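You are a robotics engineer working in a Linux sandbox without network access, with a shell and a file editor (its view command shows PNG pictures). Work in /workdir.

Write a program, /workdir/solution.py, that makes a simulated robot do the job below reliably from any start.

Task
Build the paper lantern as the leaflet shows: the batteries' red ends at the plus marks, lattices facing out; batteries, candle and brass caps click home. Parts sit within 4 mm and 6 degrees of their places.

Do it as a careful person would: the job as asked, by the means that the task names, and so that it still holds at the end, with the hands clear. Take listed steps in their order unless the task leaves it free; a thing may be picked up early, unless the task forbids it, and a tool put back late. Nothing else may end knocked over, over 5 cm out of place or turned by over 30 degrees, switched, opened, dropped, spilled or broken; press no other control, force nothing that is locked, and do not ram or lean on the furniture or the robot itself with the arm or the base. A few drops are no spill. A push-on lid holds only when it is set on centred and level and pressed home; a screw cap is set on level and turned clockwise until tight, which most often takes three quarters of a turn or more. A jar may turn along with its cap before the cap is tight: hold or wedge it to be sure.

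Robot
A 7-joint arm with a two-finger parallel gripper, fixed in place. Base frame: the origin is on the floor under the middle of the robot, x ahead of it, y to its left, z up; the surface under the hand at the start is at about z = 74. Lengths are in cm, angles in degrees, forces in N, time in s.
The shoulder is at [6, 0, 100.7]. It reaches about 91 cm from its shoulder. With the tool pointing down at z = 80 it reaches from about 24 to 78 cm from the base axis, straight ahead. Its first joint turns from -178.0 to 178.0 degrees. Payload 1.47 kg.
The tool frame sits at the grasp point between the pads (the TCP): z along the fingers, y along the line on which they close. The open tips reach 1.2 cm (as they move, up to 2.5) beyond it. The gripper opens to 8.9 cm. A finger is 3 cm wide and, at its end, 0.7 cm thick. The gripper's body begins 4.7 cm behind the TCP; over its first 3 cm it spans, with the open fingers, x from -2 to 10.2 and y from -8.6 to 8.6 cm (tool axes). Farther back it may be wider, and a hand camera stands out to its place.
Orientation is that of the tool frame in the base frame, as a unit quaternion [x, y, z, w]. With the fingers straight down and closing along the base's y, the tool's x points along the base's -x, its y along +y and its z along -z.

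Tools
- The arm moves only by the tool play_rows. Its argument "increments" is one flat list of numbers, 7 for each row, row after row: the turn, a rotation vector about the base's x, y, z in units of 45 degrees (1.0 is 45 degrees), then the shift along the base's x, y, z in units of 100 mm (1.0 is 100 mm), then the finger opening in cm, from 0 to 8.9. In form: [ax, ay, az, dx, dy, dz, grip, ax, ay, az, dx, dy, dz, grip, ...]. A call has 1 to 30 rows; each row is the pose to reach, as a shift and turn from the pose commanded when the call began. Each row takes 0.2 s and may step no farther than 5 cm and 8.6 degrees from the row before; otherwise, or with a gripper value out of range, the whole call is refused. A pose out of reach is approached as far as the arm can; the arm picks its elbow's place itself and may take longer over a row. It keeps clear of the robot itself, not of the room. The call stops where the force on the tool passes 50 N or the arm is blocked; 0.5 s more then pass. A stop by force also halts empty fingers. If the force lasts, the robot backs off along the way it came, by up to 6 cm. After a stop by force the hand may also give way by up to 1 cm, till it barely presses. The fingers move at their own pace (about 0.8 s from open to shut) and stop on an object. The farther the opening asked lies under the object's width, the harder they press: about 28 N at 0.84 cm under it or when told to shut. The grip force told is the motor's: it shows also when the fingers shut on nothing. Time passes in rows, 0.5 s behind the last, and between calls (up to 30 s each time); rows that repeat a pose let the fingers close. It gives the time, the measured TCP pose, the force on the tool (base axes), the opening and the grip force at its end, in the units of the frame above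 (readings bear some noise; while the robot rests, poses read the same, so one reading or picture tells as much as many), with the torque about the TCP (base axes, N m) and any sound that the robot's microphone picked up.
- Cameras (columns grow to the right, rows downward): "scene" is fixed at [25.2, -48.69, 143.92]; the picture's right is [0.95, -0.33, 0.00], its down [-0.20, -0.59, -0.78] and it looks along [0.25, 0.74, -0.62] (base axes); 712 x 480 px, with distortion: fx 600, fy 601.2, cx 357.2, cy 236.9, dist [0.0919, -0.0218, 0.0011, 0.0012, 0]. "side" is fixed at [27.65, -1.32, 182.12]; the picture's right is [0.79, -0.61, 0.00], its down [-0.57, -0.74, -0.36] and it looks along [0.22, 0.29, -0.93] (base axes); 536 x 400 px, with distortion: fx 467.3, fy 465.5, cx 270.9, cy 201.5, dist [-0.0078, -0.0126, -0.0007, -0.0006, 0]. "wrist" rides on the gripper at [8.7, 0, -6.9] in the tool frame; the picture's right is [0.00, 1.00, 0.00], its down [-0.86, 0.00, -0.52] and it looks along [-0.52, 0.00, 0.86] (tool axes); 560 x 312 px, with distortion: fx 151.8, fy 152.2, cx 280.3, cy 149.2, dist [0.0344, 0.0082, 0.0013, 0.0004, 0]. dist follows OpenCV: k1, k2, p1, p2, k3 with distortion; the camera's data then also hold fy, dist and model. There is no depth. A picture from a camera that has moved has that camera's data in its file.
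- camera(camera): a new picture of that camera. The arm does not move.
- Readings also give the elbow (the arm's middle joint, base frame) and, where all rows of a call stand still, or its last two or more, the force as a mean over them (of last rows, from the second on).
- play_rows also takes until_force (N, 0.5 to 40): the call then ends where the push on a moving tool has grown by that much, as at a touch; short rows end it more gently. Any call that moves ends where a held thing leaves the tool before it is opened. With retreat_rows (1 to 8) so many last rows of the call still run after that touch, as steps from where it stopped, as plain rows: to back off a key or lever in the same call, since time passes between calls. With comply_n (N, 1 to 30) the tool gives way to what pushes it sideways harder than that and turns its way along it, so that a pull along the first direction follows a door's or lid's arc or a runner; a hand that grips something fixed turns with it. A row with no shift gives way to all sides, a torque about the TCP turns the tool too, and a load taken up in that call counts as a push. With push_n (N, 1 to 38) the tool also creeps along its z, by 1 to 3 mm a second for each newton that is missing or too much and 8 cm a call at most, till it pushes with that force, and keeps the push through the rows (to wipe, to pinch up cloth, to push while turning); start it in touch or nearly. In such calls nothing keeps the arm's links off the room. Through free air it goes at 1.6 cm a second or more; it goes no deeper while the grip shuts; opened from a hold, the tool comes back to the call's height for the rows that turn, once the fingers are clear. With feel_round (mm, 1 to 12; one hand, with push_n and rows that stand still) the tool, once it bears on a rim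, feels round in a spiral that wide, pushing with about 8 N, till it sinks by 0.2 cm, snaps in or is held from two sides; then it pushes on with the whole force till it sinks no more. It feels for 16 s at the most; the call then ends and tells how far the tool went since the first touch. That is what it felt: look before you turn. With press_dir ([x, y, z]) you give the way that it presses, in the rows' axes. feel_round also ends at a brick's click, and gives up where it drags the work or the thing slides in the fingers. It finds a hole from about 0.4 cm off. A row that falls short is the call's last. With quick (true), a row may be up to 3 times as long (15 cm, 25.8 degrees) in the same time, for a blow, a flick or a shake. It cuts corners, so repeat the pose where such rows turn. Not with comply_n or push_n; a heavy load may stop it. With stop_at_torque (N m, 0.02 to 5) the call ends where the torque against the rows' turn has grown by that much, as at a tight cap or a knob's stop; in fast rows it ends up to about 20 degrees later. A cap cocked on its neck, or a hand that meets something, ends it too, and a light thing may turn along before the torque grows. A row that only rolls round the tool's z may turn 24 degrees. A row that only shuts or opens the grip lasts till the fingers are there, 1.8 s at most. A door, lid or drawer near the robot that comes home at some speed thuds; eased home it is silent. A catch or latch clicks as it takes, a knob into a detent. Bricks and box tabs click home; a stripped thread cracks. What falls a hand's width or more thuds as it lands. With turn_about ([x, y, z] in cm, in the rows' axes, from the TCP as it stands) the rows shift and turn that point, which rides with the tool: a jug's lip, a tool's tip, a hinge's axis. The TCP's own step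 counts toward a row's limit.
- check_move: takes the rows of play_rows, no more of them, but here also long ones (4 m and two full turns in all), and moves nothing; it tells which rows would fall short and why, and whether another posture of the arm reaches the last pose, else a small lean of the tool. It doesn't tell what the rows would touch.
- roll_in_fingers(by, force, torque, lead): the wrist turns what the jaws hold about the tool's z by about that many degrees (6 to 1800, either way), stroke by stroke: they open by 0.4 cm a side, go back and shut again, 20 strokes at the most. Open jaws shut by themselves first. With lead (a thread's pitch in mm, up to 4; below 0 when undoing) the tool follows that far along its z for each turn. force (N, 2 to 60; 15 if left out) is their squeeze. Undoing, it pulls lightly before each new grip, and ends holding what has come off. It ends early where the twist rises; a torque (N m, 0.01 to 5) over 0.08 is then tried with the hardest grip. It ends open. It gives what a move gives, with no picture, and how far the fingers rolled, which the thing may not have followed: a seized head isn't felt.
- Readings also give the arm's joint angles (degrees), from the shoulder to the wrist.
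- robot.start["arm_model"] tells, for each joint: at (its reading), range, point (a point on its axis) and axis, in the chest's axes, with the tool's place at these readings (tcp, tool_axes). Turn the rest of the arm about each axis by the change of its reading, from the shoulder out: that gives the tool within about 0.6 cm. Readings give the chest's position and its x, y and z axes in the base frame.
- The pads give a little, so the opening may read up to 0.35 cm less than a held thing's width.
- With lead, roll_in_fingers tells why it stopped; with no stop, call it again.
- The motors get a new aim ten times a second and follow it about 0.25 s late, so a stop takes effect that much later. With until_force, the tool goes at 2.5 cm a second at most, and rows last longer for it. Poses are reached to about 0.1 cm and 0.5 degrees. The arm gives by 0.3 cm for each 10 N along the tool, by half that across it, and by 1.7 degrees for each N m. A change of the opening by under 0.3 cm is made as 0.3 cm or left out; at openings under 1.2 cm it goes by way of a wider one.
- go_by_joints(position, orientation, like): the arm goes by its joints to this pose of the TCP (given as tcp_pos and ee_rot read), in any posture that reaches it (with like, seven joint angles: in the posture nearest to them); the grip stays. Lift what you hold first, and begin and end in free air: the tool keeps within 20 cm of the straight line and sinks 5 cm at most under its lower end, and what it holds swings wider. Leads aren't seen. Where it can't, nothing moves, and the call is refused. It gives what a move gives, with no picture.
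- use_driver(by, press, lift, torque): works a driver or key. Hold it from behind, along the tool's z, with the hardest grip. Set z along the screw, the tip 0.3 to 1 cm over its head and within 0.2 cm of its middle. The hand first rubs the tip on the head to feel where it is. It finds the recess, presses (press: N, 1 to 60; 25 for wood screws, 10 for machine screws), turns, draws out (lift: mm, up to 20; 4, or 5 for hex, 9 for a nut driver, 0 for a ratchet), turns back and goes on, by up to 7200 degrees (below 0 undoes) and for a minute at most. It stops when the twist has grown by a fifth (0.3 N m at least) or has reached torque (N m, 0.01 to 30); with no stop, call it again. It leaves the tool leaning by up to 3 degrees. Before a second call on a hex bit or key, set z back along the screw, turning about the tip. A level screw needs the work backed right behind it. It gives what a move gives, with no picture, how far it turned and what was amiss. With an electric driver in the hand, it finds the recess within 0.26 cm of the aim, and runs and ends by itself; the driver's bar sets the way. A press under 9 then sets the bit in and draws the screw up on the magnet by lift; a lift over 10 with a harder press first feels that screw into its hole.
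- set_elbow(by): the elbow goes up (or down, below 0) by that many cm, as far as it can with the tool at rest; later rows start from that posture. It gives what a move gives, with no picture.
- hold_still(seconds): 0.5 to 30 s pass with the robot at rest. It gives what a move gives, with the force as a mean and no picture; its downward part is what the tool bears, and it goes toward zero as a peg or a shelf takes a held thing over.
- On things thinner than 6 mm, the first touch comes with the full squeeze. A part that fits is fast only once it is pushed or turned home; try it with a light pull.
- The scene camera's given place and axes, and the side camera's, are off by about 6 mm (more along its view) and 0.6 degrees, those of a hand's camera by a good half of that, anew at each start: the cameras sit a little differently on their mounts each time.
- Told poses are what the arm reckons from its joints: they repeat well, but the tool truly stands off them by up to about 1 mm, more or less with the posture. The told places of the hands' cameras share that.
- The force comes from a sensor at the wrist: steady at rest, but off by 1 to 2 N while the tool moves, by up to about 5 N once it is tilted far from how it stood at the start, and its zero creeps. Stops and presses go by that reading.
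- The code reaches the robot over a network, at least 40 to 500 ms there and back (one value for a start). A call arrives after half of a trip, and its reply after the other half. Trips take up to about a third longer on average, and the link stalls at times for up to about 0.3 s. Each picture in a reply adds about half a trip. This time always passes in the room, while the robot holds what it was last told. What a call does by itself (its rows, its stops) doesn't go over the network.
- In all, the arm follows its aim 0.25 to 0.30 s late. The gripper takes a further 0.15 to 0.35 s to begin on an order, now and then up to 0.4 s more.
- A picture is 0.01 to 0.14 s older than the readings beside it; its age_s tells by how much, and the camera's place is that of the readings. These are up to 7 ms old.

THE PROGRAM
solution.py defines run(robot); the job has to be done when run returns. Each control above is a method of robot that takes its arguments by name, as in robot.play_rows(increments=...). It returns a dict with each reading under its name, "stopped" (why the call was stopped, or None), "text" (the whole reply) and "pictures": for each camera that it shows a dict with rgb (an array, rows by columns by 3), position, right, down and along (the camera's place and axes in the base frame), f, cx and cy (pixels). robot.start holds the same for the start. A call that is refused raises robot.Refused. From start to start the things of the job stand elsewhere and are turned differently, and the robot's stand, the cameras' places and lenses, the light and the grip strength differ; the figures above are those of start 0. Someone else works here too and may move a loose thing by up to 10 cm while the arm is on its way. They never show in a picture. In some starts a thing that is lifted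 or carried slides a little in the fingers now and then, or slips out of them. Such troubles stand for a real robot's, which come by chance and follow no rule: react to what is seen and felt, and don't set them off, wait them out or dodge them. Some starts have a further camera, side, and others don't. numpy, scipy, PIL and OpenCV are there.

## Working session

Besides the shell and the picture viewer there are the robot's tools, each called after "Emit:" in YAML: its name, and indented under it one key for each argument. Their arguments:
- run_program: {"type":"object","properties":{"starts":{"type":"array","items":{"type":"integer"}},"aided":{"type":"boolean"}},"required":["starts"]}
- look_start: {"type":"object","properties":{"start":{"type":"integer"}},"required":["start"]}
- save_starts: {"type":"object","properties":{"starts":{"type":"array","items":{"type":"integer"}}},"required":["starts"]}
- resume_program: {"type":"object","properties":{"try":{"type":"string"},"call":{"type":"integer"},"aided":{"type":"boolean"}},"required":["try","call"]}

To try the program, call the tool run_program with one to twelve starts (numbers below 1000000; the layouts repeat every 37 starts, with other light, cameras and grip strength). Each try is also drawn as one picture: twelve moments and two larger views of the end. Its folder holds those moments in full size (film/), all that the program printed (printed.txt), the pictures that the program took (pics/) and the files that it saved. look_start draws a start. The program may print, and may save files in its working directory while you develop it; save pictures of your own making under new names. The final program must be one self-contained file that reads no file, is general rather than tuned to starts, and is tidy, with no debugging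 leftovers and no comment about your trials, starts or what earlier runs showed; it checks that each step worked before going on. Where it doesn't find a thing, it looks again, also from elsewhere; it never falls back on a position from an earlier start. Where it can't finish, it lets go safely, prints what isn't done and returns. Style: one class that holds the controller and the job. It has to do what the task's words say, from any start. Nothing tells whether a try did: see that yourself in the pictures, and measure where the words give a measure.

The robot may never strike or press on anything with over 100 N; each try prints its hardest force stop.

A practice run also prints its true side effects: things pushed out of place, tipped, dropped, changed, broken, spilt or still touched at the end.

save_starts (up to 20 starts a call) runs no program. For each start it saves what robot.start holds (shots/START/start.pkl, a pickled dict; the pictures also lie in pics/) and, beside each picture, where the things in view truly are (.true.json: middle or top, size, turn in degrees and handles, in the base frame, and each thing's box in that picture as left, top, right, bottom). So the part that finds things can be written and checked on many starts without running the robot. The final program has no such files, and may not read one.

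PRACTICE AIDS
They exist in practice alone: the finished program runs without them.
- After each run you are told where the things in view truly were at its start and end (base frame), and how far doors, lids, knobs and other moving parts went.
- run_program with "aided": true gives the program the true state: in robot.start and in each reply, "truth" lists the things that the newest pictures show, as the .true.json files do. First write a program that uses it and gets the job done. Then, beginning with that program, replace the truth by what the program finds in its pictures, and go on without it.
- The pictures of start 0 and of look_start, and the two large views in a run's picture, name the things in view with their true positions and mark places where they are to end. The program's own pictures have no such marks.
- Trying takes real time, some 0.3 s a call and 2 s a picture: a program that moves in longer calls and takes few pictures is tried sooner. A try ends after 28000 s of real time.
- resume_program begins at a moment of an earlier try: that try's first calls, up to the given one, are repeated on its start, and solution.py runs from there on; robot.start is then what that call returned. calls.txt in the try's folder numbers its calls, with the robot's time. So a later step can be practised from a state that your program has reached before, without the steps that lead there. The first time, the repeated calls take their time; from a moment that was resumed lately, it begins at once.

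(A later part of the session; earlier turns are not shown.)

```bash
cd /workdir && cat dev/hook.py dev/lib.py dev/show.py dev/tr.py build.py; ls dev; ls runs/020_start6 | head -50
```

```text
# ================================================================ DEV ONLY
import pickle as _pk, time as _tm, os as _os, json as _js, traceback as _tb, io as _io
np.set_printoptions(precision=2, suppress=True, linewidth=220)
def vec(T): return np.r_[T[:3,3],np.degrees(Rotation.from_matrix(T[:3,:3]).as_rotvec())]
_NAMED = {m.name: m for m, _ in STOCK}
_NAMED.update({f'{n}#{k}': w for n, ws in WAYS.items() for k, w in enumerate(ws)})
_TRUE = {'battery': 'lantern battery', 'post': 'grooved post', 'rail': 'top rail', 'roof': 'lantern roof', 'plinth': 'lantern plinth', 'lantern': 'lantern plinth', 'cream panel': 'cream lattice panel', 'red panel': 'red lattice panel'}
_IDS = {id(v): k for k, v in _NAMED.items()}
def _pic(path):
    p = _js.load(open(path + '.json')); p['rgb'] = cv2.imread(path + '.png')[..., ::-1].copy(); return p
def _view(meta):
    if '/pics/' in meta['path']:
        import glob; want = meta['tool'][:3, 3] + meta['tool'][:3, :3] @ CAMERA_PLACE
        meta['path'] = min(glob.glob(_os.path.dirname(meta['path']) + '/*wrist.json'), key=lambda f: np.linalg.norm(_js.load(open(f))['position'] - want))[:-5]
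    v = make_view(_pic(meta['path']), meta['tool'], meta['opening']); v.fix = meta['fix']; v.path = meta['path']; return v
def _meta(v): return dict(path=v.path, tool=v.tool, opening=v.opening, fix=v.fix)
class _P(_pk.Pickler):
    def persistent_id(s, o):
        if id(o) in _IDS: return _IDS[id(o)]
        if isinstance(o, SimpleNamespace) and hasattr(o, 'smooth'): return _pk.dumps(_meta(o)).hex()
class _U(_pk.Unpickler):
    cache = {}
    def persistent_load(s, k):
        if k in _NAMED: return _NAMED[k]
        if k not in s.cache: s.cache[k] = _view(_pk.loads(bytes.fromhex(k)))
        return s.cache[k]
class _Robot:
    def __init__(s, r, n=0): s.r = r; s.n = n; s.start = r.start; s.Refused = r.Refused; s.f = open('calls.log', 'w', buffering=1); s.truth = []; s.tf = open('truth.log', 'w', buffering=1)
    def __getattr__(s, name):
        def call(**kw):
            d = getattr(s.r, name)(**kw); s.n += 1
            if name == 'camera' and d.get('truth') is not None:
                s.truth = d['truth']['things'] if isinstance(d['truth'], dict) else d['truth']
                print(s.n, _js.dumps([[t['name'], t.get('centre'), t.get('yaw'), t.get('tilt')] for t in s.truth]), file=s.tf)
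            inc = kw.get('increments'); o = {k: v for k, v in kw.items() if k != 'increments'}
            extra = [l for l in d['text'].split('\n') if l.split(':')[0] not in ('time', 'tcp_pos', 'ee_rot', 'ft_force', 'ft_torque', 'grip_width', 'finger_force', 'joint angles', 'elbow', 'chest position', 'chest axes', "joints allow a turn about the tool's z of")]
            print(s.n, d.get('time'), name, f'{len(inc)//7}r g{inc[-1]:.1f}' if inc else '', o or '', d.get('tcp_pos'), 'F', d.get('ft_force'), 'T', d.get('ft_torque'), 'w', d.get('grip_width'), d.get('finger_force'), np.round(d.get('joint angles', [])).astype(int).tolist(), ' | '.join(extra)[:260] if name != 'camera' else '', file=s.f)
            return d
        return call
class _Dev(LanternBuilder):
    def seen(s, v, picture):
        if True:
            _os.makedirs('mine', exist_ok=True); v.path = f'{_os.getcwd()}/mine/{s.robot.n:03d}_wrist'; p = dict(picture)
            cv2.imwrite(v.path + '.png', np.asarray(p.pop('rgb'))[..., 2::-1]); _js.dump({k: np.asarray(x).tolist() for k, x in p.items()}, open(v.path + '.json', 'w'))
    def note(s, tag, r, *rest):
        head = f'{s.robot.n} {s.reply["time"]:.0f}s {tag}'
        if r is not None:
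            s.k += 1; head += f' #{s.k} {r.model.name} s{r.score:.2f} c{r.colour:.2f} n{r.seen:.0f} at{apply(r.pose, r.model.middle)}'
            name = _TRUE.get(r.model.name); mid = apply(r.pose, (r.model.corners.min(0) + r.model.corners.max(0)) / 2 if r.model is POST else r.model.middle)
            near = min([t for t in s.robot.truth if t['name'] == name], key=lambda t: np.linalg.norm(mid - t['centre']), default=None)
            if near:
                e = mid - near['centre']; lw = r.pose[:3, 2 if r.model is BATTERY else 0]
                head += f' err{e} yaw{(bearing(lw) - near["yaw"] + 45) % 90 - 45:.0f} t{near["tilt"]}'
            _pk.dump(dict(k=s.k, n=s.robot.n, tag=tag, model=r.model.name, pose=r.pose, views=[_meta(v) for v in r.views], things=[(t.model.name, t.pose, t.lost) for t in s.things]), s.fits); s.fits.flush()
        print(head, *rest, file=s.log)
        if tag.isupper() and s.shown < 6: s.shown += 1; print(head[:60], *rest[:1])
    def checkpoint(s, name):
        with open(f'ck_{s.robot.n}.pkl', 'wb') as f: _P(f).dump({k: v for k, v in s.__dict__.items() if k not in ('robot', 'log', 'fits', 'reply', 'base', 'shown')})
        s.note('--- ' + name, None, f'cpu {_tm.process_time():.0f}')
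        if name == CONFIG.get('stop'): raise SystemExit
        if CONFIG.get('collect'):
            out = []
            for t in sorted([t for t in s.things if t.carrier is None and not is_large(t.model)], key=lambda t: bearing(middle_of(t) - SHOULDER)):
                vs = []
                try:
                    for k in range(3): vs.append(s.look_at(middle_of(t), 15 + t.model.radius / 2, earlier=vs))
                except RuntimeError as e: s.note('TROUBLE', None, e)
                out.append((t, vs))
            with open('collect.pkl', 'wb') as f: _P(f).dump((s.things, s.table, out))
            raise SystemExit
def run(robot):
    global NUMBERS
    n = 0
    if CONFIG.get('resume'): n = CONFIG['resume'][1]
    b = _Dev(_Robot(robot, n)); b.k = b.shown = 0; b.base = n; b.log = open('log.txt', 'w', buffering=1); b.fits = open('fits.pkl', 'wb')
    if n:
        b.__dict__.update(_U(open(f'/workdir/runs/{CONFIG["resume"][0]}/ck_{n}.pkl', 'rb')).load()); NUMBERS = itertools.count(1000 + n * 10)
    try: b.run(); b.note('END', None, f'cpu {_tm.process_time():.0f}')
    except SystemExit: pass
    except Exception: print(_tb.format_exc()[-900:]); print(_tb.format_exc(), file=b.log)
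import sys,glob,pickle; sys.path.insert(0,'/workdir')
for _f in sorted(glob.glob('/workdir/src/*.py'))+['/workdir/dev/hook.py']: exec(compile(open(_f).read(),_f,'exec'))
from tl import save,up,tile,load,truth
np.set_printoptions(precision=2,suppress=True,linewidth=170)
def oldlog(run):
    out=[]
    for p in pickle.load(open(f'/workdir/runs/{run}/log.pkl','rb')):
        w=p['f']<200
        v=make_view(p,pose(p['R'],p['p']),p['g']); v.name=p['name']; v.wrist=w; v.truth=p.get('truth'); out.append(v)
    return out
def rundir(r): return sorted(glob.glob(f'/workdir/runs/{r}*'),key=len)[0]
def fits(r):
    out={}; f=open(rundir(r)+'/fits.pkl','rb')
    while True:
        try: d=pickle.load(f)
        except EOFError: return out
        out[d['k']]=d
def ck(r,n):
    b=LanternBuilder.__new__(LanternBuilder); b.__dict__.update(_U(open(f'{rundir(r)}/ck_{n}.pkl','rb')).load()); b.note=lambda *a:None; return b
def world(d): 
    out=[thing(_NAMED[n],T) for n,T,lost in d['things'] if not lost]
    return out
def draw(view,items,k=4,others=(),pad=14,box=None,gam=.8):
    pts=[]
    for m,T in items:
        sh=visible_edges(view,m,T,others); pts.append(project(view,apply(T,m.points[sh])))
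    P=np.vstack(pts) if pts else np.zeros((0,2))
    if box is None:
        Q=P if len(P) else project(view,apply(items[0][1],items[0][0].corners))
        lo=np.clip(Q.min(0)-pad,0,view.size-20).astype(int);hi=np.clip(Q.max(0)+pad,lo+20,view.size).astype(int)
    else: lo,hi=np.array(box[:2]),np.array(box[2:])
    if k>20: k=k/max(hi-lo)
    im=up((255*(view.smooth[lo[1]:hi[1],lo[0]:hi[0]].clip(0,255)/255)**gam).astype(np.uint8),k)
    for u in P: cv2.circle(im,tuple(np.round(((u-lo+.5)*k-.5)*16).astype(int)),13,(0,255,255),-1,cv2.LINE_AA,4)
    return im
def plane(v,T,r1,r2,k,grid=1.):
    "picture of the xy plane of T"
    a,b=np.meshgrid(np.arange(r1[0],r1[1],1/k),np.arange(r2[1],r2[0],-1/k))
    m=project(v,apply(T,np.dstack([a,b,0*a]))).astype(np.float32)
    im=cv2.remap(v.smooth,m,None,cv2.INTER_CUBIC).clip(0,255);im=(255*(im/255)**.7).astype(np.uint8)
    for x in np.arange(np.ceil(r1[0]/grid),r1[1]/grid)*grid:
        for y in np.arange(np.ceil(r2[0]/grid),r2[1]/grid)*grid: cv2.circle(im,(int(round((x-r1[0])*k)),int(round((r2[1]-y)*k))),2 if x%1==0 and y%1==0 else 1,(0,255,255) if x and y else (255,0,255),-1)
    return im
def rayd(v,uv):
    K=np.array([[v.focal[0],0,v.centre[0]],[0,v.focal[1],v.centre[1]],[0,0,1]])
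    n=cv2.undistortPointsIter(np.array(uv,float).reshape(-1,1,2),K,v.dist,None,None,(3,50,1e-9))[:,0]
    return unit(np.c_[n,np.ones(len(n))]@camera_of(v)[:3,:3].T)
def onz(v,uv,z):
    d=rayd(v,uv);c=camera_of(v)[:3,3];return c+d*((z-c[2])/d[:,2:])
"show.py RUN k1 k2 ... : draws fits (newest view); kA = all things in full view; kV = all views"
exec(open('/workdir/dev/lib.py').read())
ims=[]; size=380
for a in sys.argv[1:]:
    if '_' in a: F=fits(a); continue
    if a[0]=='s': size=int(a[1:]); continue
    d=F[int(a.rstrip('AVR'))]; m=_NAMED[d['model']]; W=world(d); me=min([t for t in W if t.model is m] or [None],key=lambda t:t and apart(t.pose,d['pose'])[0]); oth=[t for t in W if t is not me]
    for meta in (d['views'] if 'V' in a else d['views'][-1:]):
        v=_view(meta)
        if 'A' in a: im=draw(v,[(t.model,t.pose) for t in oth]+[(m,d['pose'])],size*1.6,box=(0,0,560,260))
        else: im=draw(v,[(m,d['pose'])],size,oth,pad=22)
        cv2.putText(im,a,(3,16),0,.55,(255,255,255),2); ims.append(im)
save('t1',tile(ims,max(1,min(len(ims),1600//max(i.shape[1] for i in ims)))))
"tr.py RUN: condensed troubles"
import glob,sys,re
for d in sorted(glob.glob(f'/workdir/runs/{sys.argv[1]}*'),key=lambda d:int(d.split('start')[1])):
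    out=[]; prev=None
    for l in open(d+'/log.txt'):
        w=l.split()
        if len(w)>2 and w[0].isdigit() and w[2] in('MISHAP','TROUBLE','SHORT','MAKING','NUDGE','END'):
            t=' '.join(w[3:10]) if w[2] in('MISHAP','TROUBLE') else ' '.join(w[2:5]) if w[2]!='SHORT' else 'SHORT'
            if prev and prev[1]==t:
                if w[0]!=prev[3]: prev[2]+=1; prev[3]=w[0]
            else: prev=[w[0],t,1,w[0]]; out.append(prev)
    print(d.split('/')[-1],'; '.join(f'{n} {t}'+(f' x{c}' if c>1 else '') for n,t,c,_ in out)[:int(sys.argv[2]) if len(sys.argv)>2 else 600])
"usage: build.py final | build.py [stop=NAME] [resume=RUN:CALL]"
import sys,glob
src=''.join(open(f).read() for f in sorted(glob.glob('/workdir/src/*.py')))
if sys.argv[1:]==['final']:
    out=[]
    for l in src.split('\n'):
        if l.endswith('#DEV'): continue
        if l.endswith('#DEDENT'): l=l[4:-len('  #DEDENT')]
        out.append(l)
    src='\n'.join(out)
else:
    c=dict(a.split('=') for a in sys.argv[1:])
    if 'resume' in c: r,n=c['resume'].split(':'); c['resume']=(r,int(n))
    src+=f'\nCONFIG={c!r}\n'+open('/workdir/dev/hook.py').read()
compile(src,'solution.py','exec'); open('/workdir/solution.py','w').write(src); print(len(src.split('\n')),'lines')
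b1.py
b2.py
b3.py
b4.py
b5.py
base.py
bench.py
cal0.pkl
cal7.pkl
e1.py
e2.py
e3.py
e4.py
e5.py
e6.py
ed.py
hook.py
leaf.py
left.py
lib.py
m1.py
m2.py
m3.py
m4.py
rep.py
show.py
t1.py
t10.py
t11.py
t12.py
t13.py
t14.py
t15.py
t16.py
t17.py
t18.py
t2.py
t3.py
t4.py
t5.py
t6.py
t7.py
t8.py
t9.py
tr.py
calls.log
calls.txt
ck_1005.pkl
ck_1024.pkl
ck_1041.pkl
ck_1045.pkl
ck_1062.pkl
ck_1066.pkl
ck_107.pkl
ck_1084.pkl
ck_1103.pkl
ck_1120.pkl
ck_1124.pkl
ck_1129.pkl
ck_1135.pkl
ck_1140.pkl
ck_1146.pkl
ck_125.pkl
ck_151.pkl
ck_170.pkl
ck_188.pkl
ck_205.pkl
ck_222.pkl
ck_245.pkl
ck_266.pkl
ck_28.pkl
ck_287.pkl
ck_309.pkl
ck_329.pkl
ck_349.pkl
ck_417.pkl
ck_490.pkl
ck_557.pkl
ck_580.pkl
ck_59.pkl
ck_607.pkl
ck_630.pkl
ck_76.pkl
ck_766.pkl
ck_904.pkl
film
film.png
fits.pkl
log.txt
mine
pics
printed.txt
solution.py
truth.log
```

```bash
cd /workdir && grep -n "upper rails\|lower rails\|brass caps" runs/020_start7/log.txt | head -30; wc -l runs/020_start7/log.txt
```

```text
160:293 630s --- lower rails cpu 31
162:297 637s plan rail ('lower rails', 0) cost 1.1 open 3.8 gap 0.60 tilt 0/0 [  0.     0.     2.15   0.   180.     0.  ]
171:314 672s --- lower rails cpu 33
173:318 679s plan rail ('lower rails', 1) cost 1.1 open 3.8 gap 0.60 tilt 1/0 [  0.     0.     2.15   0.   180.     0.  ]
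182:335 717s --- upper rails cpu 35
184:339 723s plan rail ('upper rails', 0) cost 0.8 open 3.8 gap 0.60 tilt 1/0 [ -0.     0.    -2.15   0.     0.   180.  ]
224:407 882s --- upper rails cpu 38
226:411 888s plan rail ('upper rails', 0) cost 0.7 open 3.8 gap 0.60 tilt 0/0 [ -0.     0.    -2.15   0.     0.   180.  ]
259:460 995s --- upper rails cpu 41
261:464 1001s plan rail ('upper rails', 0) cost 0.7 open 3.8 gap 0.60 tilt 6/0 [ 0.    0.   -2.15  0.   -0.   -0.  ]
277:491 1059s --- upper rails cpu 44
279:495 1066s plan rail ('upper rails', 1) cost 0.5 open 3.8 gap 0.60 tilt 0/0 [ -0.     0.    -2.15   0.     0.   180.  ]
319:558 1210s --- brass caps cpu 46
321:562 1218s plan cap ('brass caps', 0) cost 1.2 open 3.4 gap 0.20 tilt 2/0 [  0.     0.     2.7  109.58 142.8    0.  ]
332:585 1259s --- brass caps cpu 48
334:589 1266s plan cap ('brass caps', 3) cost 1.1 open 3.4 gap 0.20 tilt 0/0 [  0.     0.     2.7  127.28 127.28   0.  ]
344:612 1310s --- brass caps cpu 51
347:616 1317s --- brass caps cpu 53
349:620 1324s plan cap ('brass caps', 1) cost 1.3 open 3.4 gap 0.21 tilt 0/0 [  0.     0.     2.7  127.28 127.28   0.  ]
359:644 1370s --- brass caps cpu 57
361:648 1375s plan cap ('brass caps', 2) cost 1.3 open 2.3 gap 0.22 tilt 0/0 [  0.58  -0.16   2.7  178.46 -23.49   0.  ]
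378:777 1631s --- brass caps cpu 111
380:781 1635s plan cap ('brass caps', 2) cost 1.0 open 3.4 gap 0.35 tilt 0/0 [  0.     0.     2.7  173.87 -46.59   0.  ]
394:850 1778s --- brass caps cpu 140
401:867 1808s --- brass caps cpu 143
403:871 1814s plan cap ('brass caps', 2) cost 3.1 open 3.4 gap 0.60 tilt 38/0 [   2.18   -0.58    1.04 -154.43   20.33   76.16]
412 runs/020_start7/log.txt
```

```bash
cd /workdir && sed -n 160,412p runs/020_start7/log.txt | cut -c1-210
```

```text
293 630s --- lower rails cpu 31
297 637s locate #105 rail s0.78 c0.99 n1003 at[40.09 20.12 75.41] err[-0.01  0.02  0.01] yaw0 t0 new 0.80 alone 0.80 0.0 up 1.00 [-0.01 -0.    0.01]
297 637s plan rail ('lower rails', 0) cost 1.1 open 3.8 gap 0.60 tilt 0/0 [  0.     0.     2.15   0.   180.     0.  ]
299 640s locate #106 rail s0.76 c0.98 n1491 at[40.12 20.1  75.42] err[ 0.02 -0.    0.02] yaw0 t0 new 0.75 alone 0.76 0.0 up 1.00 [ 0.03 -0.02  0.01]
304 649s hold #107 rail s0.79 c0.88 n503 at[40.13 20.08 79.13] err[0.03 0.08 0.03] yaw1 t0 [ 0.04 -0.    0.07] | alt 0.81 [-0.01  0.06 -0.28] 2.01
307 657s hold #108 rail s0.81 c0.97 n503 at[38.79 37.08 94.75] err[-0.01  0.08  0.05] yaw0 t0 [ 0.    0.01 -0.06] | alt 0.82 [-0.    0.03 -0.15] 2.01
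307 657s plinth #109 plinth s0.58 c0.90 n2224 at[42.78 41.58 75.97] err[-0.02  0.08 -0.03] yaw0 t0 1 [-0.02  0.03 -0.  ] 0.1 [0.02 0.02 0.11]
309 663s probe [0 0] -0.03 [-0.05 -0.08 -0.07] [ 0.01 -0.05 -0.03] [-0.2 -0.2 -0.2]
311 668s lowered 0.06 [-0.4 -0.7  0.6]
314 672s plinth #110 plinth s0.61 c0.92 n2329 at[42.78 41.6  75.98] err[-0.02  0.1  -0.02] yaw0 t0 1 [-0.    0.02  0.  ] -0.1 [0.02 0.02 0.09]
314 672s check #111 rail s0.73 c1.00 n392 at[38.77 37.24 89.46] err[-0.03  0.14  0.06] yaw0 t0 0.16 [0.08 0.03 0.06] [0.73 0.6  0.7  0.64 0.69 0.61]
314 672s --- lower rails cpu 33
318 679s locate #112 rail s0.80 c1.00 n1073 at[49.25 17.24 75.43] err[-0.05  0.04  0.03] yaw0 t0 new 0.84 alone 0.86 0.1 up 1.00 [ 0.   -0.03  0.02]
318 679s plan rail ('lower rails', 1) cost 1.1 open 3.8 gap 0.60 tilt 1/0 [  0.     0.     2.15   0.   180.     0.  ]
320 684s locate #113 rail s0.78 c0.98 n1558 at[49.28 17.24 75.42] err[-0.02  0.04  0.02] yaw0 t0 new 0.84 alone 0.86 0.1 up 1.00 [ 0.02  0.   -0.  ]
325 693s hold #114 rail s0.79 c0.89 n505 at[49.27 17.26 79.2 ] err[-0.03  0.06 -0.  ] yaw0 t0 [ 0.05  0.02 -0.11] | alt 0.80 [ 0.    0.08 -0.33] 2.01
328 702s hold #115 rail s0.77 c0.84 n507 at[46.87 45.98 94.83] err[-0.03  0.08  0.03] yaw0 t0 [ 0.04 -0.02 -0.05] | alt 0.77 [ 0.04 -0.03  0.04] 2.01
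328 702s plinth #116 plinth s0.57 c0.59 n2515 at[42.84 41.54 75.96] err[ 0.04  0.04 -0.04] yaw0 t0 1 [ 0.06 -0.06 -0.02] -0.0 [0.01 0.02 0.09]
330 707s probe [0 0] -0.05 [-0.04  0.02 -0.  ] [-0.04 -0.04 -0.05] [ 0.  -0.6 -0.4]
332 713s lowered 0.06 [-0.2 -0.4  0.3]
335 717s plinth #117 plinth s0.57 c0.60 n2528 at[42.83 41.55 75.94] err[ 0.03  0.05 -0.06] yaw0 t0 1 [-0.01  0.01 -0.03] 0.0 [0.01 0.02 0.09]
335 717s check #118 rail s0.81 c1.00 n391 at[47.01 45.92 89.39] err[ 0.01  0.02 -0.01] yaw-0 t0 0.1 [ 0.09 -0.02 -0.01] [0.81 0.65 0.68 0.79 0.67 0.66]
335 717s --- upper rails cpu 35
339 723s locate #119 rail s0.80 c1.00 n961 at[53.24 20.24 75.43] err[-0.06  0.04  0.03] yaw0 t180 new 0.80 alone 0.81 0.1 up -1.00 [ 0.02 -0.05  0.01]
339 723s plan rail ('upper rails', 0) cost 0.8 open 3.8 gap 0.60 tilt 1/0 [ -0.     0.    -2.15   0.     0.   180.  ]
342 730s locate #120 rail s0.79 c1.00 n1378 at[53.26 20.26 75.42] err[-0.04  0.06  0.02] yaw0 t180 new 0.78 alone 0.81 0.1 up -1.00 [ 0.02  0.02 -0.  ]
347 738s hold #121 rail s0.86 c0.91 n410 at[53.27 20.2  79.16] err[ 0.07  0.   -0.04] yaw-0 t180 [ 0.05  0.03 -0.29] | alt 0.87 [ 0.05  0.05 -0.41] 2.01
349 744s hold #122 rail s0.75 c0.95 n410 at[47.19 37.45 94.18] err[-0.01  0.05 -0.02] yaw0 t180 [-0.02  0.01  0.03] | alt 0.75 [-0.   -0.01  0.11] 2.01
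349 744s plinth #123 plinth s0.52 c0.48 n2426 at[42.8  41.57 75.95] err[-0.    0.07 -0.05] yaw0 t0 1 [-0.03  0.02 -0.03] -0.0 [0.02 0.02 0.09]
351 749s probe [0 0] 0.1 [ 0.04  0.18 -0.12] [-0.02 -0.04  0.1 ] [ 0.2 -0.3  1. ]
353 754s lowered 0.62 [-0.6 -0.8  0.5]
354 756s lowered H0.62 [-0.5 -0.7  0.2]
356 762s lowered 0.59 [-0.7 -0.5  0.9]
358 767s lowered 0.59 [-0.4 -0.4  0.6]
359 769s lowered H0.59 [-0.4 -0.6  0.5]
361 775s lowered 0.49 [-0.3 -0.4  0.1]
363 781s lowered 0.31 [-0.3 -0.3  0.6]
364 783s lowered H0.26 [-0.2 -0.6  0.5]
365 785s MISHAP a rail stuck on its way down
367 786s hold #124 rail s0.67 c0.81 n414 at[47.2  37.5  94.13] err[-0.    0.   -0.07] yaw0 t177 [ 0.03  0.01 -1.79] | alt 0.71 [ 0.09 -0.   -4.6 ] 2.01
367 786s plinth #125 plinth s0.54 c0.59 n2428 at[42.81 41.52 75.99] err[ 0.01  0.02 -0.01] yaw-0 t0 1 [ 0.01 -0.05  0.02] -0.1 [0.02 0.01 0.08]
369 792s probe [0.08 0.13] 0.11 [ 0.13 -0.36  0.01] [0.07 0.03 0.11] [-0.9 -0.9  2.6]
371 795s lowered 1.19 [-0.3 -0.1  0.1]
372 798s lowered H1.17 [-0.2 -0.3  1.2]
374 804s lowered 1.12 [-0.1 -0.3  2.2]
376 809s lowered 1.06 [-0.4 -0.2  1.5]
377 812s lowered H0.86 [-0.6 -0.4  1.6]
379 818s lowered 0.85 [0.1 0.1 1.6]
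381 824s lowered 0.85 [-0.3 -0.7  2.2]
382 826s lowered H0.84 [-0.1 -0.3  1.5]
383 828s MISHAP a rail stuck on its way down
385 829s hold #126 rail s0.67 c0.95 n421 at[47.25 37.42 94.27] err[ 0.05  0.02 -0.13] yaw-0 t178 [ 0.02 -0.02  0.18] | alt 0.72 [ 0.02 -0.16  1.31] 2.01
385 829s plinth #127 plinth s0.59 c0.49 n2317 at[42.81 41.49 75.97] err[ 0.01 -0.01 -0.03] yaw-0 t0 1 [ 0.   -0.04 -0.  ] -0.0 [0.02 0.02 0.08]
387 835s probe [-0.15  0.  ] 0.12 [ 0.14  0.09 -0.13] [-0.   -0.04  0.12] [ 0.  -0.6  0. ]
389 838s lowered 1.19 [-0.2 -0.1 -0.1]
390 841s lowered H0.99 [-0.1 -0.5  0.3]
392 846s lowered 1.01 [ 0.1 -0.5  2.2]
394 852s lowered 0.89 [-0.2 -0.5  0.2]
395 854s lowered H0.56 [-0.3 -0.3 -0.5]
397 860s lowered 0.32 [-0.4 -0.2  0.7]
399 866s lowered 0.34 [-0.2 -0.1  0.5]
400 868s lowered H0.29 [-0.2 -0.2  0.3]
401 870s MISHAP a rail stuck on its way down
402 870s hold #128 rail s0.67 c0.93 n418 at[47.34 37.34 94.3 ] err[ 0.04  0.04 -0.3 ] yaw0 t175 [-0.05 -0.01 -2.04] | alt 0.76 [-0.04 -0.28 -5.32] 2.01
407 882s --- upper rails cpu 38
411 888s locate #129 rail s0.78 c1.00 n1020 at[57.25 23.29 75.41] err[-0.05  0.09  0.01] yaw0 t180 new 0.73 alone 0.74 0.0 up -1.00 [ 0.06 -0.02 -0.01]
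411 888s plan rail ('upper rails', 0) cost 0.7 open 3.8 gap 0.60 tilt 0/0 [ -0.     0.    -2.15   0.     0.   180.  ]
413 891s locate #130 rail s0.78 c1.00 n1439 at[57.28 23.27 75.41] err[-0.02  0.07  0.01] yaw0 t180 new 0.84 alone 0.85 0.0 up -1.00 [ 0.03 -0.02  0.  ]
418 900s hold #131 rail s0.81 c0.83 n409 at[57.23 23.28 79.15] err[ 0.03  0.08 -0.05] yaw0 t180 [-0.01  0.02  0.06] | alt 0.82 [-0.01  0.04 -0.04] 2.01
420 905s hold #132 rail s0.71 c0.78 n409 at[47.18 37.33 94.24] err[-0.02  0.03 -0.06] yaw-0 t180 [ 0.    0.01 -0.04] | alt 0.74 [ 0.08 -0.05  0.06] 2.01
420 905s plinth #133 plinth s0.57 c0.52 n2429 at[42.77 41.53 75.97] err[-0.03  0.03 -0.03] yaw-0 t0 1 [-0.05  0.04 -0.01] 0.1 [0.02 0.02 0.08]
422 911s probe [ 0.08 -0.13] 0.11 [ 0.04  0.1  -0.18] [-0.03 -0.03  0.11] [ 0.1 -0.4  0.8]
424 914s lowered 1.2 [-0.2 -0.5  0. ]
425 916s lowered H1.18 [-0.4 -0.2  0.5]
427 922s lowered 1.15 [-0.3 -0.4  1.1]
429 928s lowered 1.1 [-0.6 -0.5  0.9]
430 930s lowered H0.92 [-0.5 -0.4  0.8]
432 936s lowered 0.93 [-0.1 -0.4  1.1]
434 942s lowered 0.73 [-0.3 -0.4 -0.2]
435 944s lowered H0.51 [-0.6 -0.8  0. ]
436 946s MISHAP a rail stuck on its way down
438 947s hold #134 rail s0.71 c0.68 n412 at[47.17 37.4  94.24] err[-0.03  0.   -0.06] yaw0 t180 [ 0.01 -0.06 -0.89] | alt 0.76 [ 0.04 -0.15 -0.51] 2.01
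438 947s plinth #135 plinth s0.57 c0.43 n2448 at[42.8  41.54 75.98] err[-0.    0.04 -0.02] yaw0 t0 1 [0.03 0.01 0.01] 0.3 [0.02 0.01 0.08]
440 953s probe [0.15 0.  ] 0.06 [-0.19  0.02  0.31] [-0.03 -0.01  0.06] [-0.1 -0.3  1.8]
442 956s lowered 1.21 [-0.6 -0.6  0.9]
443 959s lowered H1.16 [-0.6 -0.7  0.6]
445 964s lowered 1.13 [-0.7 -0.5  0.5]
447 970s lowered 1.16 [-0.5 -0.4  1.2]
448 972s lowered H1.12 [-0.8 -0.7  0.5]
450 979s lowered 0.56 [-0.5 -0.6  0.6]
452 984s lowered 0.43 [-0.6 -0.7  0.7]
453 987s lowered H0.22 [-0.9 -0.3  0.7]
456 990s plinth #136 plinth s0.56 c0.62 n2360 at[42.75 41.56 75.98] err[-0.05  0.06 -0.02] yaw0 t0 1 [-0.05  0.03  0.  ] -0.0 [0.02 0.02 0.09]
456 990s check #137 rail s0.74 c0.92 n335 at[47.31 37.45 90.01] err[0.01 0.05 0.31] yaw-0 t175 0.64 [ 0.17 -0.03  0.61] [0.64 0.74 0.67 0.68 0.72 0.67]
460 995s locate #138 rail s0.73 c1.00 n817 at[47.33 37.44 89.67] err[ 0.03  0.04 -0.03] yaw0 t175 new 0.75 alone 0.75 0.0 up -1.00 [ 0.01 -0.01 -0.34]
460 995s plinth #139 plinth s0.56 c0.57 n4583 at[42.8  41.55 76.  ] err[-0.    0.05 -0.  ] yaw0 t0 1 [ 0.05 -0.01  0.02] 0.1 [0.01 0.01 0.06]
460 995s check #140 rail s0.74 c1.00 n803 at[47.32 37.44 89.65] err[ 0.02  0.04 -0.05] yaw0 t175 0.58 [ 0.11 -0.04  0.25] [0.74 0.7  0.73 0.73 0.53 0.7 ]
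460 995s MISHAP a rail does not sit in its place
460 995s TROUBLE a rail does not sit in its place
460 995s --- upper rails cpu 41
464 1001s locate #141 rail s0.73 c1.00 n1000 at[47.3  37.43 89.77] err[-0.    0.03  0.07] yaw0 t175 new 0.77 alone 0.83 0.2 up -0.99 [-0.03 -0.01  0.09]
464 1001s plan rail ('upper rails', 0) cost 0.7 open 3.8 gap 0.60 tilt 6/0 [ 0.    0.   -2.15  0.   -0.   -0.  ]
466 1004s locate #142 rail s0.73 c1.00 n1400 at[47.32 37.41 89.79] err[0.02 0.01 0.09] yaw0 t175 new 0.77 alone 0.82 0.3 up -0.99 [ 0.02 -0.02  0.02]
471 1013s hold #143 rail s0.79 c0.97 n410 at[47.29 37.36 93.47] err[-0.01 -0.04  0.07] yaw0 t175 [-0.04  0.03  0.1 ] | alt 0.81 [-0.07  0.09 -0.15] 2.01
473 1015s hold #144 rail s0.73 c0.96 n411 at[47.24 37.5  94.1 ] err[0.04 0.   0.  ] yaw0 t178 [ 0.04  0.01 -0.14] | alt 0.73 [ 0.04  0.01 -0.18] 2.01
473 1015s plinth #145 plinth s0.56 c0.55 n2453 at[42.81 41.55 75.98] err[ 0.01  0.05 -0.02] yaw0 t0 1 [ 0.01 -0.    0.  ] 0.1 [0.02 0.01 0.08]
475 1021s probe [-0.07  0.13] -0.13 [-0.06  0.12 -0.18] [-0.01 -0.03 -0.13] [ 0.1 -0.4 -0.3]
477 1025s lowered 0.65 [-0.2 -0.7  0.2]
478 1028s lowered H0.31 [-0.2 -0.4  0.1]
480 1033s lowered 0.31 [-0.7 -0.3  0.4]
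482 1039s lowered 0.3 [-0.5 -0.4  0.3]
483 1041s lowered H0.30 [-0.3 -0.5  0.7]
485 1047s lowered 0.31 [-0.2 -0.6  1.1]
487 1052s lowered 0.29 [-0.1 -0.8  0.7]
488 1054s lowered H-0.01 [-1.4 -1.8  9.1]
491 1059s plinth #146 plinth s0.54 c0.50 n2408 at[42.74 41.56 75.97] err[-0.06  0.06 -0.03] yaw0 t0 1 [-0.07  0.01 -0.01] -0.1 [0.02 0.02 0.09]
491 1059s check #147 rail s0.72 c1.00 n337 at[47.21 37.37 89.41] err[-0.09 -0.03  0.01] yaw1 t180 0.18 [ 0.07 -0.11  0.01] [0.72 0.65 0.74 0.67 0.59 0.63]
491 1059s --- upper rails cpu 44
495 1066s locate #148 rail s0.77 c1.00 n1083 at[69.74 -4.01 74.63] err[-0.06 -0.01  0.03] yaw0 t180 new 0.80 alone 0.81 0.1 up -1.00 [-0.26 -0.01  0.03]
495 1066s plan rail ('upper rails', 1) cost 0.5 open 3.8 gap 0.60 tilt 0/0 [ -0.     0.    -2.15   0.     0.   180.  ]
497 1069s locate #149 rail s0.72 c1.00 n1500 at[69.8  -4.01 74.63] err[-0.   -0.01  0.03] yaw0 t180 new 0.64 alone 0.67 0.1 up -1.00 [ 0.06 -0.    0.01]
502 1078s hold #150 rail s0.74 c1.00 n408 at[69.79 -3.92 78.39] err[-0.01  0.08  0.09] yaw1 t180 [-0.03 -0.03 -0.16] | alt 0.76 [-0.03 -0.06  0.11] 2.01
504 1084s hold #151 rail s0.79 c0.99 n408 at[38.38 45.69 94.21] err[-0.02 -0.01  0.01] yaw0 t180 [ 0.02  0.01 -0.14] | alt 0.78 [ 0.01  0.01 -0.17] 2.01
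504 1084s plinth #152 plinth s0.56 c0.49 n2460 at[42.87 41.49 75.97] err[ 0.07 -0.01 -0.03] yaw0 t0 1 [ 0.13 -0.07 -0.01] 0.0 [0.02 0.01 0.07]
506 1090s probe [0 0] 0.13 [-0.29  0.15  0.37] [0.04 0.1  0.13] [-0.9 -0.8  2.1]
508 1093s lowered 1.25 [-0.5  0.1  0.5]
509 1095s lowered H1.25 [-0.7 -0.3  0.5]
511 1100s lowered 1.21 [-0.7 -0.2  0.7]
513 1106s lowered 1.21 [-0.6 -0.3  0.5]
514 1108s lowered H1.25 [-0.9 -0.4  0.4]
516 1114s lowered 1.1 [-0.5 -0.2  0. ]
518 1120s lowered 0.85 [-0.7 -0.3  0.3]
519 1122s lowered H0.87 [-0.4 -0.1  0.6]
520 1124s MISHAP a rail stuck on its way down
522 1125s hold #153 rail s0.69 c0.93 n410 at[38.55 45.64 94.15] err[ 0.05  0.04 -0.05] yaw-0 t177 [ 0.01  0.01 -0.96] | alt 0.73 [-0.01  0.19  0.18] 2.01
522 1125s plinth #154 plinth s0.58 c0.52 n2422 at[42.84 41.5  75.97] err[ 0.04  0.   -0.03] yaw0 t0 1 [-0.04  0.01 -0.  ] 0.0 [0.02 0.01 0.08]
524 1130s probe [0.08 0.13] -0.06 [-0.51  0.27  0.25] [ 0.02  0.02 -0.06] [-0.3 -0.1 -0.3]
526 1134s lowered 0.86 [-0.5 -0.2  0.1]
527 1137s lowered H0.82 [-0.8 -0.1 -0.3]
529 1142s lowered 0.83 [-0.6 -0.6  1.1]
531 1147s lowered 0.84 [-0.7 -0.6  1. ]
532 1150s lowered H0.82 [-0.9 -0.5  0.3]
534 1155s lowered 0.8 [-0.8 -0.4  0.8]
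536 1161s lowered 0.77 [-0.8 -0.1  0.3]
537 1163s lowered H0.78 [-1.1 -0.4  0.3]
538 1165s MISHAP a rail stuck on its way down
540 1166s hold #155 rail s0.70 c0.92 n413 at[38.41 45.55 94.3 ] err[ 0.01  0.05 -0.1 ] yaw0 t176 [-0.05 -0.   -2.22] | alt 0.77 [-0.06 -0.05 -3.37] 2.01
540 1166s plinth #156 plinth s0.56 c0.51 n2451 at[42.92 41.49 75.97] err[ 0.12 -0.01 -0.03] yaw0 t0 1 [ 0.08 -0.01 -0.  ] -0.2 [0.02 0.01 0.08]
542 1172s probe [-0.15  0.  ] 0.1 [-0.3  -0.17  0.36] [-0.    0.02  0.1 ] [-0.3 -0.6 -0.4]
544 1176s lowered 1.17 [-0.6 -0.6  0.6]
545 1178s lowered H1.16 [ 0.  -0.4  1. ]
547 1184s lowered 1.11 [-0.7 -0.2 -0.3]
549 1190s lowered 1.11 [-0.7 -0.2  0.7]
550 1192s lowered H1.12 [-0.9 -0.9  0.8]
552 1198s lowered 0.52 [-0.7 -0.2  0.3]
554 1204s lowered 0.37 [-0.6 -0.6  0.3]
555 1206s lowered H0.20 [-0.6 -0.2  0.3]
558 1210s plinth #157 plinth s0.59 c0.53 n2277 at[42.9  41.55 75.96] err[ 0.1   0.05 -0.04] yaw-0 t0 1 [-0.01  0.06 -0.01] -0.3 [0.02 0.02 0.08]
558 1210s check #158 rail s0.63 c1.00 n326 at[38.52 45.57 89.4 ] err[-0.08 -0.03 -0.3 ] yaw0 t173 0.15 [-0.02 -0.1  -0.01] [0.63 0.66 0.67 0.61 0.64 0.59]
558 1210s --- brass caps cpu 46
562 1218s locate #159 cap s0.66 c1.00 n118 at[-1.27 55.22 75.7 ] new 0.73 alone 0.76 0.0 up 1.00 [0.1  0.12 0.02]
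562 1218s plan cap ('brass caps', 0) cost 1.2 open 3.4 gap 0.20 tilt 2/0 [  0.     0.     2.7  109.58 142.8    0.  ]
564 1220s locate #160 cap s0.66 c1.00 n178 at[-1.28 55.23 75.7 ] new 0.66 alone 0.77 0.1 up 1.00 [-0.01  0.    0.  ]
569 1229s hold #161 cap s0.66 c0.98 n47 at[-1.26 55.26 79.41] [ 0.03 -0.    0.11] | alt 0.80 [ 0.02 -0.05  8.22] 1.63
569 1229s SLID #162 cap s0.80 c0.99 n47 at[-1.25 55.23 79.46] [ 0.02 -0.05  8.22]
571 1235s hold #163 cap s0.72 c1.00 n47 at[51.43 41.86 95.08] [ 0.03  0.   -0.04] | alt 0.73 [ 0.02  0.02 -0.17] 1.63
571 1235s plinth #164 plinth s0.62 c0.50 n2366 at[42.79 41.43 75.94] err[-0.01 -0.07 -0.06] yaw0 t0 1 [-0.11 -0.12 -0.03] 0.4 [0.02 0.02 0.1 ]
573 1240s probe [0 0] -0.05 [-0.34  0.24 -0.02] [ 0.06  0.08 -0.05] [-0.3 -0.2 -0.5]
574 1242s lowered 0.19 [-0.2 -0.3 -0.6]
577 1246s plinth #165 plinth s0.56 c0.46 n2232 at[42.77 41.44 75.94] err[-0.03 -0.06 -0.06] yaw0 t0 1 [-0.03  0.01 -0.03] 0.3 [0.02 0.02 0.11]
577 1246s check #166 cap s0.61 c0.99 n51 at[51.28 41.82 91.12] 0.08 [ 0.04  0.06 -0.02] [0.61 0.31 0.36 0.34 0.28 0.45]
584 1256s pressed True 0.01 [-0.7 -1.5 16.7] 0.0
585 1259s --- brass caps cpu 48
589 1266s locate #167 cap s0.80 c1.00 n116 at[-0.16 59.16 75.7 ] new 0.79 alone 0.79 0.0 up 1.00 [0.04 0.11 0.  ]
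589 1266s plan cap ('brass caps', 3) cost 1.1 open 3.4 gap 0.20 tilt 0/0 [  0.     0.     2.7  127.28 127.28   0.  ]
591 1269s locate #168 cap s0.80 c1.00 n176 at[-0.17 59.14 75.71] new 0.80 alone 0.85 0.0 up 1.00 [-0.01 -0.02  0.  ]
596 1278s hold #169 cap s0.85 c1.00 n41 at[-0.17 59.11 79.48] [-0.03 -0.01  0.14] | alt 0.93 [-0.01 -0.04  7.79] 1.56
598 1283s hold #170 cap s0.76 c0.83 n41 at[43.08 32.94 95.19] [ 0.01 -0.    0.1 ] | alt 0.80 [ 0.03 -0.06  0.65] 1.56
598 1283s plinth #171 plinth s0.39 c0.74 n3049 at[42.79 41.47 75.95] err[-0.01 -0.03 -0.05] yaw-0 t0 30 [ 0.02  0.03 -0.02] 0.2 [0.02 0.01 0.07]
600 1290s probe [0 0] 0.11 [-0.37 -0.19  0.11] [0.01 0.08 0.11] [-0.4 -0.4 -0.4]
601 1292s lowered 0.12 [-0.3 -0.3  0.2]
604 1296s plinth #172 plinth s0.32 c0.86 n2595 at[42.79 41.4  75.95] err[-0.01 -0.1  -0.05] yaw-0 t0 30 [ 0.   -0.07 -0.01] 1.1 [0.02 0.02 0.1 ]
604 1296s check #173 cap s0.78 c1.00 n49 at[43.13 33.01 91.14] 0.15 [ 0.07  0.12 -0.03] [0.78 0.5  0.34 0.24 0.45 0.61]
611 1308s pressed True -0.02 [-1.2 -1.  15. ] 0.0
612 1310s --- brass caps cpu 51
616 1317s locate #174 cap s0.42 c1.00 n123 at[21.   62.54 75.13] new 0.42 alone 0.39 0.6 up -0.01 [ 0.58 -0.09 -0.49]
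616 1317s TROUBLE there is no way to take a cap
616 1317s --- brass caps cpu 53
620 1324s locate #175 cap s0.82 c1.00 n117 at[ 1.5  68.11 75.71] new 0.78 alone 0.92 0.6 up 1.00 [ 0.05 -0.02  0.  ]
620 1324s plan cap ('brass caps', 1) cost 1.3 open 3.4 gap 0.21 tilt 0/0 [  0.     0.     2.7  127.28 127.28   0.  ]
622 1327s locate #176 cap s0.83 c1.00 n177 at[ 1.49 68.11 75.7 ] new 0.85 alone 0.85 0.0 up 1.00 [-0.  0. -0.]
627 1337s hold #177 cap s0.89 c1.00 n46 at[ 1.52 68.09 79.4 ] [-0.04 -0.02  0.22] | alt 0.95 [ 0.02 -0.1   0.58] 1.67
629 1342s hold #178 cap s0.76 c1.00 n46 at[42.6  50.11 95.19] [ 0.01 -0.    0.06] | alt 0.78 [ 0.02 -0.01  0.25] 1.67
629 1342s plinth #179 plinth s0.40 c0.54 n1927 at[42.81 41.42 75.95] err[ 0.01 -0.08 -0.05] yaw1 t0 30 [ 0.02 -0.05 -0.01] 1.6 [0.03 0.02 0.12]
631 1348s probe [0 0] -0.03 [-0.31  0.15  0.19] [ 0.05 -0.01 -0.03] [-0.2 -0.6 -0.9]
632 1351s lowered 0.04 [-0.2 -0.7  0.1]
635 1354s plinth #180 plinth s0.34 c0.67 n1991 at[43.02 41.36 75.95] err[ 0.22 -0.14 -0.05] yaw-4 t0 30 [ 0.21 -0.06 -0.  ] -2.2 [0.03 0.03 0.14]
635 1354s check #181 cap s0.80 c0.98 n49 at[42.47 50.14 91.24] 0.06 [ 0.03  0.04 -0.01] [0.8  0.27 0.62 0.44 0.28 0.77]
643 1367s pressed True -0.08 [-0.6 -1.7 19.2] 0.0
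644 1370s --- brass caps cpu 57
648 1375s locate #182 cap s0.77 c1.00 n121 at[21.02 62.61 75.7 ] new 0.81 alone 0.82 0.0 up 1.00 [0.02 0.07 0.57]
648 1375s plan cap ('brass caps', 2) cost 1.3 open 2.3 gap 0.22 tilt 0/0 [  0.58  -0.16   2.7  178.46 -23.49   0.  ]
650 1378s locate #183 cap s0.77 c1.00 n181 at[21.03 62.6  75.71] new 0.79 alone 0.76 0.0 up 1.00 [ 0.   -0.01  0.  ]
655 1386s hold #184 cap s0.81 c0.84 n43 at[21.08 62.55 79.41] [-0.06 -0.02  0.15] | alt 0.86 [ 0.01 -0.09  0.36] 1.6
657 1390s hold #185 cap s0.73 c1.00 n43 at[34.34 41.08 95.22] [0.04 0.   0.04] | alt 0.70 [ 0.03 -0.04  0.38] 1.6
657 1390s plinth #186 plinth s0.26 c0.79 n2904 at[42.81 41.45 75.94] err[ 0.01 -0.05 -0.06] yaw-2 t0 30 [ 0.    0.03 -0.01] -0.1 [0.02 0.02 0.1 ]
661 1398s plinth #187 plinth s0.27 c0.61 n5224 at[42.7  41.56 75.95] err[-0.1   0.06 -0.05] yaw-1 t0 102 [-0.11  0.14 -0.  ] 0.1 [0.02 0.02 0.09]
691 1456s MISHAP a plinth was not found again
693 1461s hold #188 cap s0.72 c1.00 n40 at[34.33 41.18 95.38] [ 0.01 -0.    0.02] | alt 0.71 [ 0.03 -0.07  0.43] 1.56
693 1461s plinth #189 plinth s0.21 c0.83 n3190 at[42.88 41.43 75.93] err[ 0.08 -0.07 -0.07] yaw-4 t0 30 [0.07 0.01 0.01] 0.1 [0.02 0.02 0.13]
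697 1470s plinth #190 plinth s0.22 c0.57 n5653 at[42.68 39.76 75.93] err[-0.12 -1.74 -0.07] yaw-4 t0 102 [-0.13 -1.66  0.01] 0.1 [0.02 0.02 0.09]
727 1528s MISHAP a plinth was not found again
730 1534s hold #191 cap s0.71 c0.98 n40 at[34.28 41.37 95.76] [ 0.    0.   -0.01] | alt 0.75 [ 0.02 -0.05  8.03] 1.56
730 1534s plinth #192 plinth s0.20 c0.82 n3689 at[42.76 41.33 75.87] err[-0.04 -0.17 -0.13] yaw-10 t0 30 [-0.05 -0.09  0.01] -0.5 [0.02 0.02 0.09]
734 1543s plinth #193 plinth s0.20 c0.49 n6809 at[43.3  43.31 75.86] err[ 0.5   1.81 -0.14] yaw-9 t0 102 [ 0.49  1.89 -0.  ] -0.1 [0.02 0.02 0.07]
766 1606s SHORT None [1. 1.] [175.1 -28.4 -92.4 104.3 -37.8  57.4  24.2]
771 1614s MISHAP a plinth was not found again
772 1614s hold #194 cap s0.83 c0.84 n40 at[  0.98  57.82 102.08] [-0.02 -0.01  0.13] | alt 0.87 [ 0.03 -0.06  0.46] 1.56
777 1631s --- brass caps cpu 111
781 1635s locate #195 cap s0.86 c1.00 n117 at[52.02 14.05 75.7 ] new 0.84 alone 0.85 0.0 up 1.00 [0.02 0.05 0.  ]
781 1635s plan cap ('brass caps', 2) cost 1.0 open 3.4 gap 0.35 tilt 0/0 [  0.     0.     2.7  173.87 -46.59   0.  ]
783 1638s locate #196 cap s0.84 c1.00 n178 at[52.02 14.04 75.7 ] new 0.82 alone 0.83 0.0 up 1.00 [ 0.   -0.01 -0.  ]
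788 1646s hold #197 cap s0.88 c1.00 n47 at[51.99 14.03 79.4 ] [-0.01 -0.01  0.22] | alt 0.92 [ 0.03 -0.07  0.68] 1.67
790 1650s hold #198 cap s0.73 c0.89 n47 at[34.27 41.66 96.48] [0.02 0.   0.05] | alt 0.78 [ 0.02 -0.04  8.25] 1.67
790 1650s plinth #199 plinth s0.17 c0.71 n4744 at[43.09 42.22 75.74] err[ 0.29  0.72 -0.26] yaw-19 t0 30 [0.28 0.8  0.01] 0.2 [0.02 0.02 0.07]
794 1657s plinth #200 plinth s0.17 c0.58 n9597 at[42.81 41.41 75.73] err[ 0.01 -0.09 -0.27] yaw-19 t0 102 [ 0.   -0.01 -0.  ] -0.1 [0.02 0.02 0.05]
830 1727s MISHAP a plinth was not found again
832 1731s hold #201 cap s0.74 c0.90 n47 at[34.2  42.22 98.03] [0.01 0.   0.02] | alt 0.81 [ 0.02 -0.04  8.19] 1.67
832 1731s plinth #202 plinth s0.16 c0.32 n3027 at[42.64 40.54 75.42] err[-0.16 -0.96 -0.58] yaw-37 t0 30 [-0.17 -0.87 -0.01] 0.1 [0.02 0.02 0.06]
836 1738s plinth #203 plinth s0.18 c0.25 n6774 at[42.26 39.51 75.43] err[-0.54 -1.99 -0.57] yaw-37 t0 102 [-0.55 -1.91  0.  ] -0.1 [0.01 0.01 0.03]
840 1752s found #204 plinth s0.33 c0.56 n1899 at[42.73 41.5  75.97] err[-0.07 -0.   -0.03] yaw-0 t0
844 1762s plinth #205 plinth s0.14 c0.10 n4292 at[42.6  40.8  74.52] err[-0.2  -0.7  -1.48] yaw-42 t0 30 [-0.14 -0.7  -0.  ] 0.0 [0.01 0.01 0.02]
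844 1762s MISHAP the plinth was not found again
845 1762s hold #206 cap s0.86 c1.00 n47 at[41.02 25.11 89.63] [-0.02 -0.01  0.22] | alt 0.93 [ 0.01 -0.03  7.99] 1.67
850 1778s --- brass caps cpu 140
854 1782s locate #207 cap s0.85 c1.00 n117 at[54.03 12.03 75.7 ] new 0.81 alone 0.83 0.0 up 1.00 [0.03 0.03 0.  ]
854 1782s plan cap None cost 4.9 open 3.4 gap 0.46 tilt 0/66 [  1.06  -0.28   2.7  178.46 -23.49   0.  ]
856 1786s locate #208 cap s0.84 c1.00 n176 at[54.03 12.01 75.7 ] new 0.83 alone 0.86 0.0 up 1.00 [-0.   -0.01  0.  ]
861 1795s hold #209 cap s0.83 c1.00 n40 at[54.06 12.01 79.39] [-0.03 -0.01  0.11] | alt 0.93 [ 0.03 -0.09  0.42] 1.56
861 1795s SLID #210 cap s0.93 c1.00 n40 at[54.11 12.03 79.48] [ 0.03 -0.09  0.42]
862 1795s hold #211 cap s0.93 c0.99 n40 at[54.11 12.03 79.45] [ 0.01 -0.01  0.1 ] | alt 0.94 [ 0.03 -0.03  0.3 ] 1.56
867 1808s --- brass caps cpu 143
871 1814s locate #212 cap s0.80 c1.00 n141 at[63.74 -3.93 74.82] new 0.86 alone 0.86 0.0 up -0.00 [-0.26  0.07  0.  ]
871 1814s plan cap ('brass caps', 2) cost 3.1 open 3.4 gap 0.60 tilt 38/0 [   2.18   -0.58    1.04 -154.43   20.33   76.16]
873 1817s locate #213 cap s0.72 c1.00 n200 at[63.74 -3.94 74.82] new 0.56 alone 0.62 0.1 up -0.00 [-0.   -0.01 -0.  ]
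878 1826s hold #214 cap s0.67 c0.98 n53 at[63.76 -3.96 78.48] [-0.02 -0.   -0.08] | alt 0.80 [-0.55  0.43 -7.41] 1.56
878 1826s SLID #215 cap s0.80 c1.00 n38 at[63.61 -3.96 77.84] [-0.55  0.43 -7.41]
881 1836s hold #216 cap s0.59 c0.85 n38 at[ 30.36  40.36 107.16] [ 0.   -0.   -0.03] | alt 0.69 [ -0.02  -0.11 -17.57] 1.56
881 1836s plinth #217 plinth s0.21 c0.40 n123 at[42.7  40.84 70.51] err[-0.1  -0.66 -5.49] yaw22 t0 30 [-0.11 -0.54  0.  ] 0.0 [0.09 0.11 0.11]
885 1846s plinth #218 plinth s0.24 c0.27 n345 at[41.56 42.68 70.51] err[-1.24  1.18 -5.49] yaw22 t0 102 [-1.24  1.3   0.01] 0.0 [0.05 0.04 0.02]
918 1916s MISHAP a plinth was not found again
918 1916s TROUBLE there is no way for the hand
918 1916s END cpu 153
```

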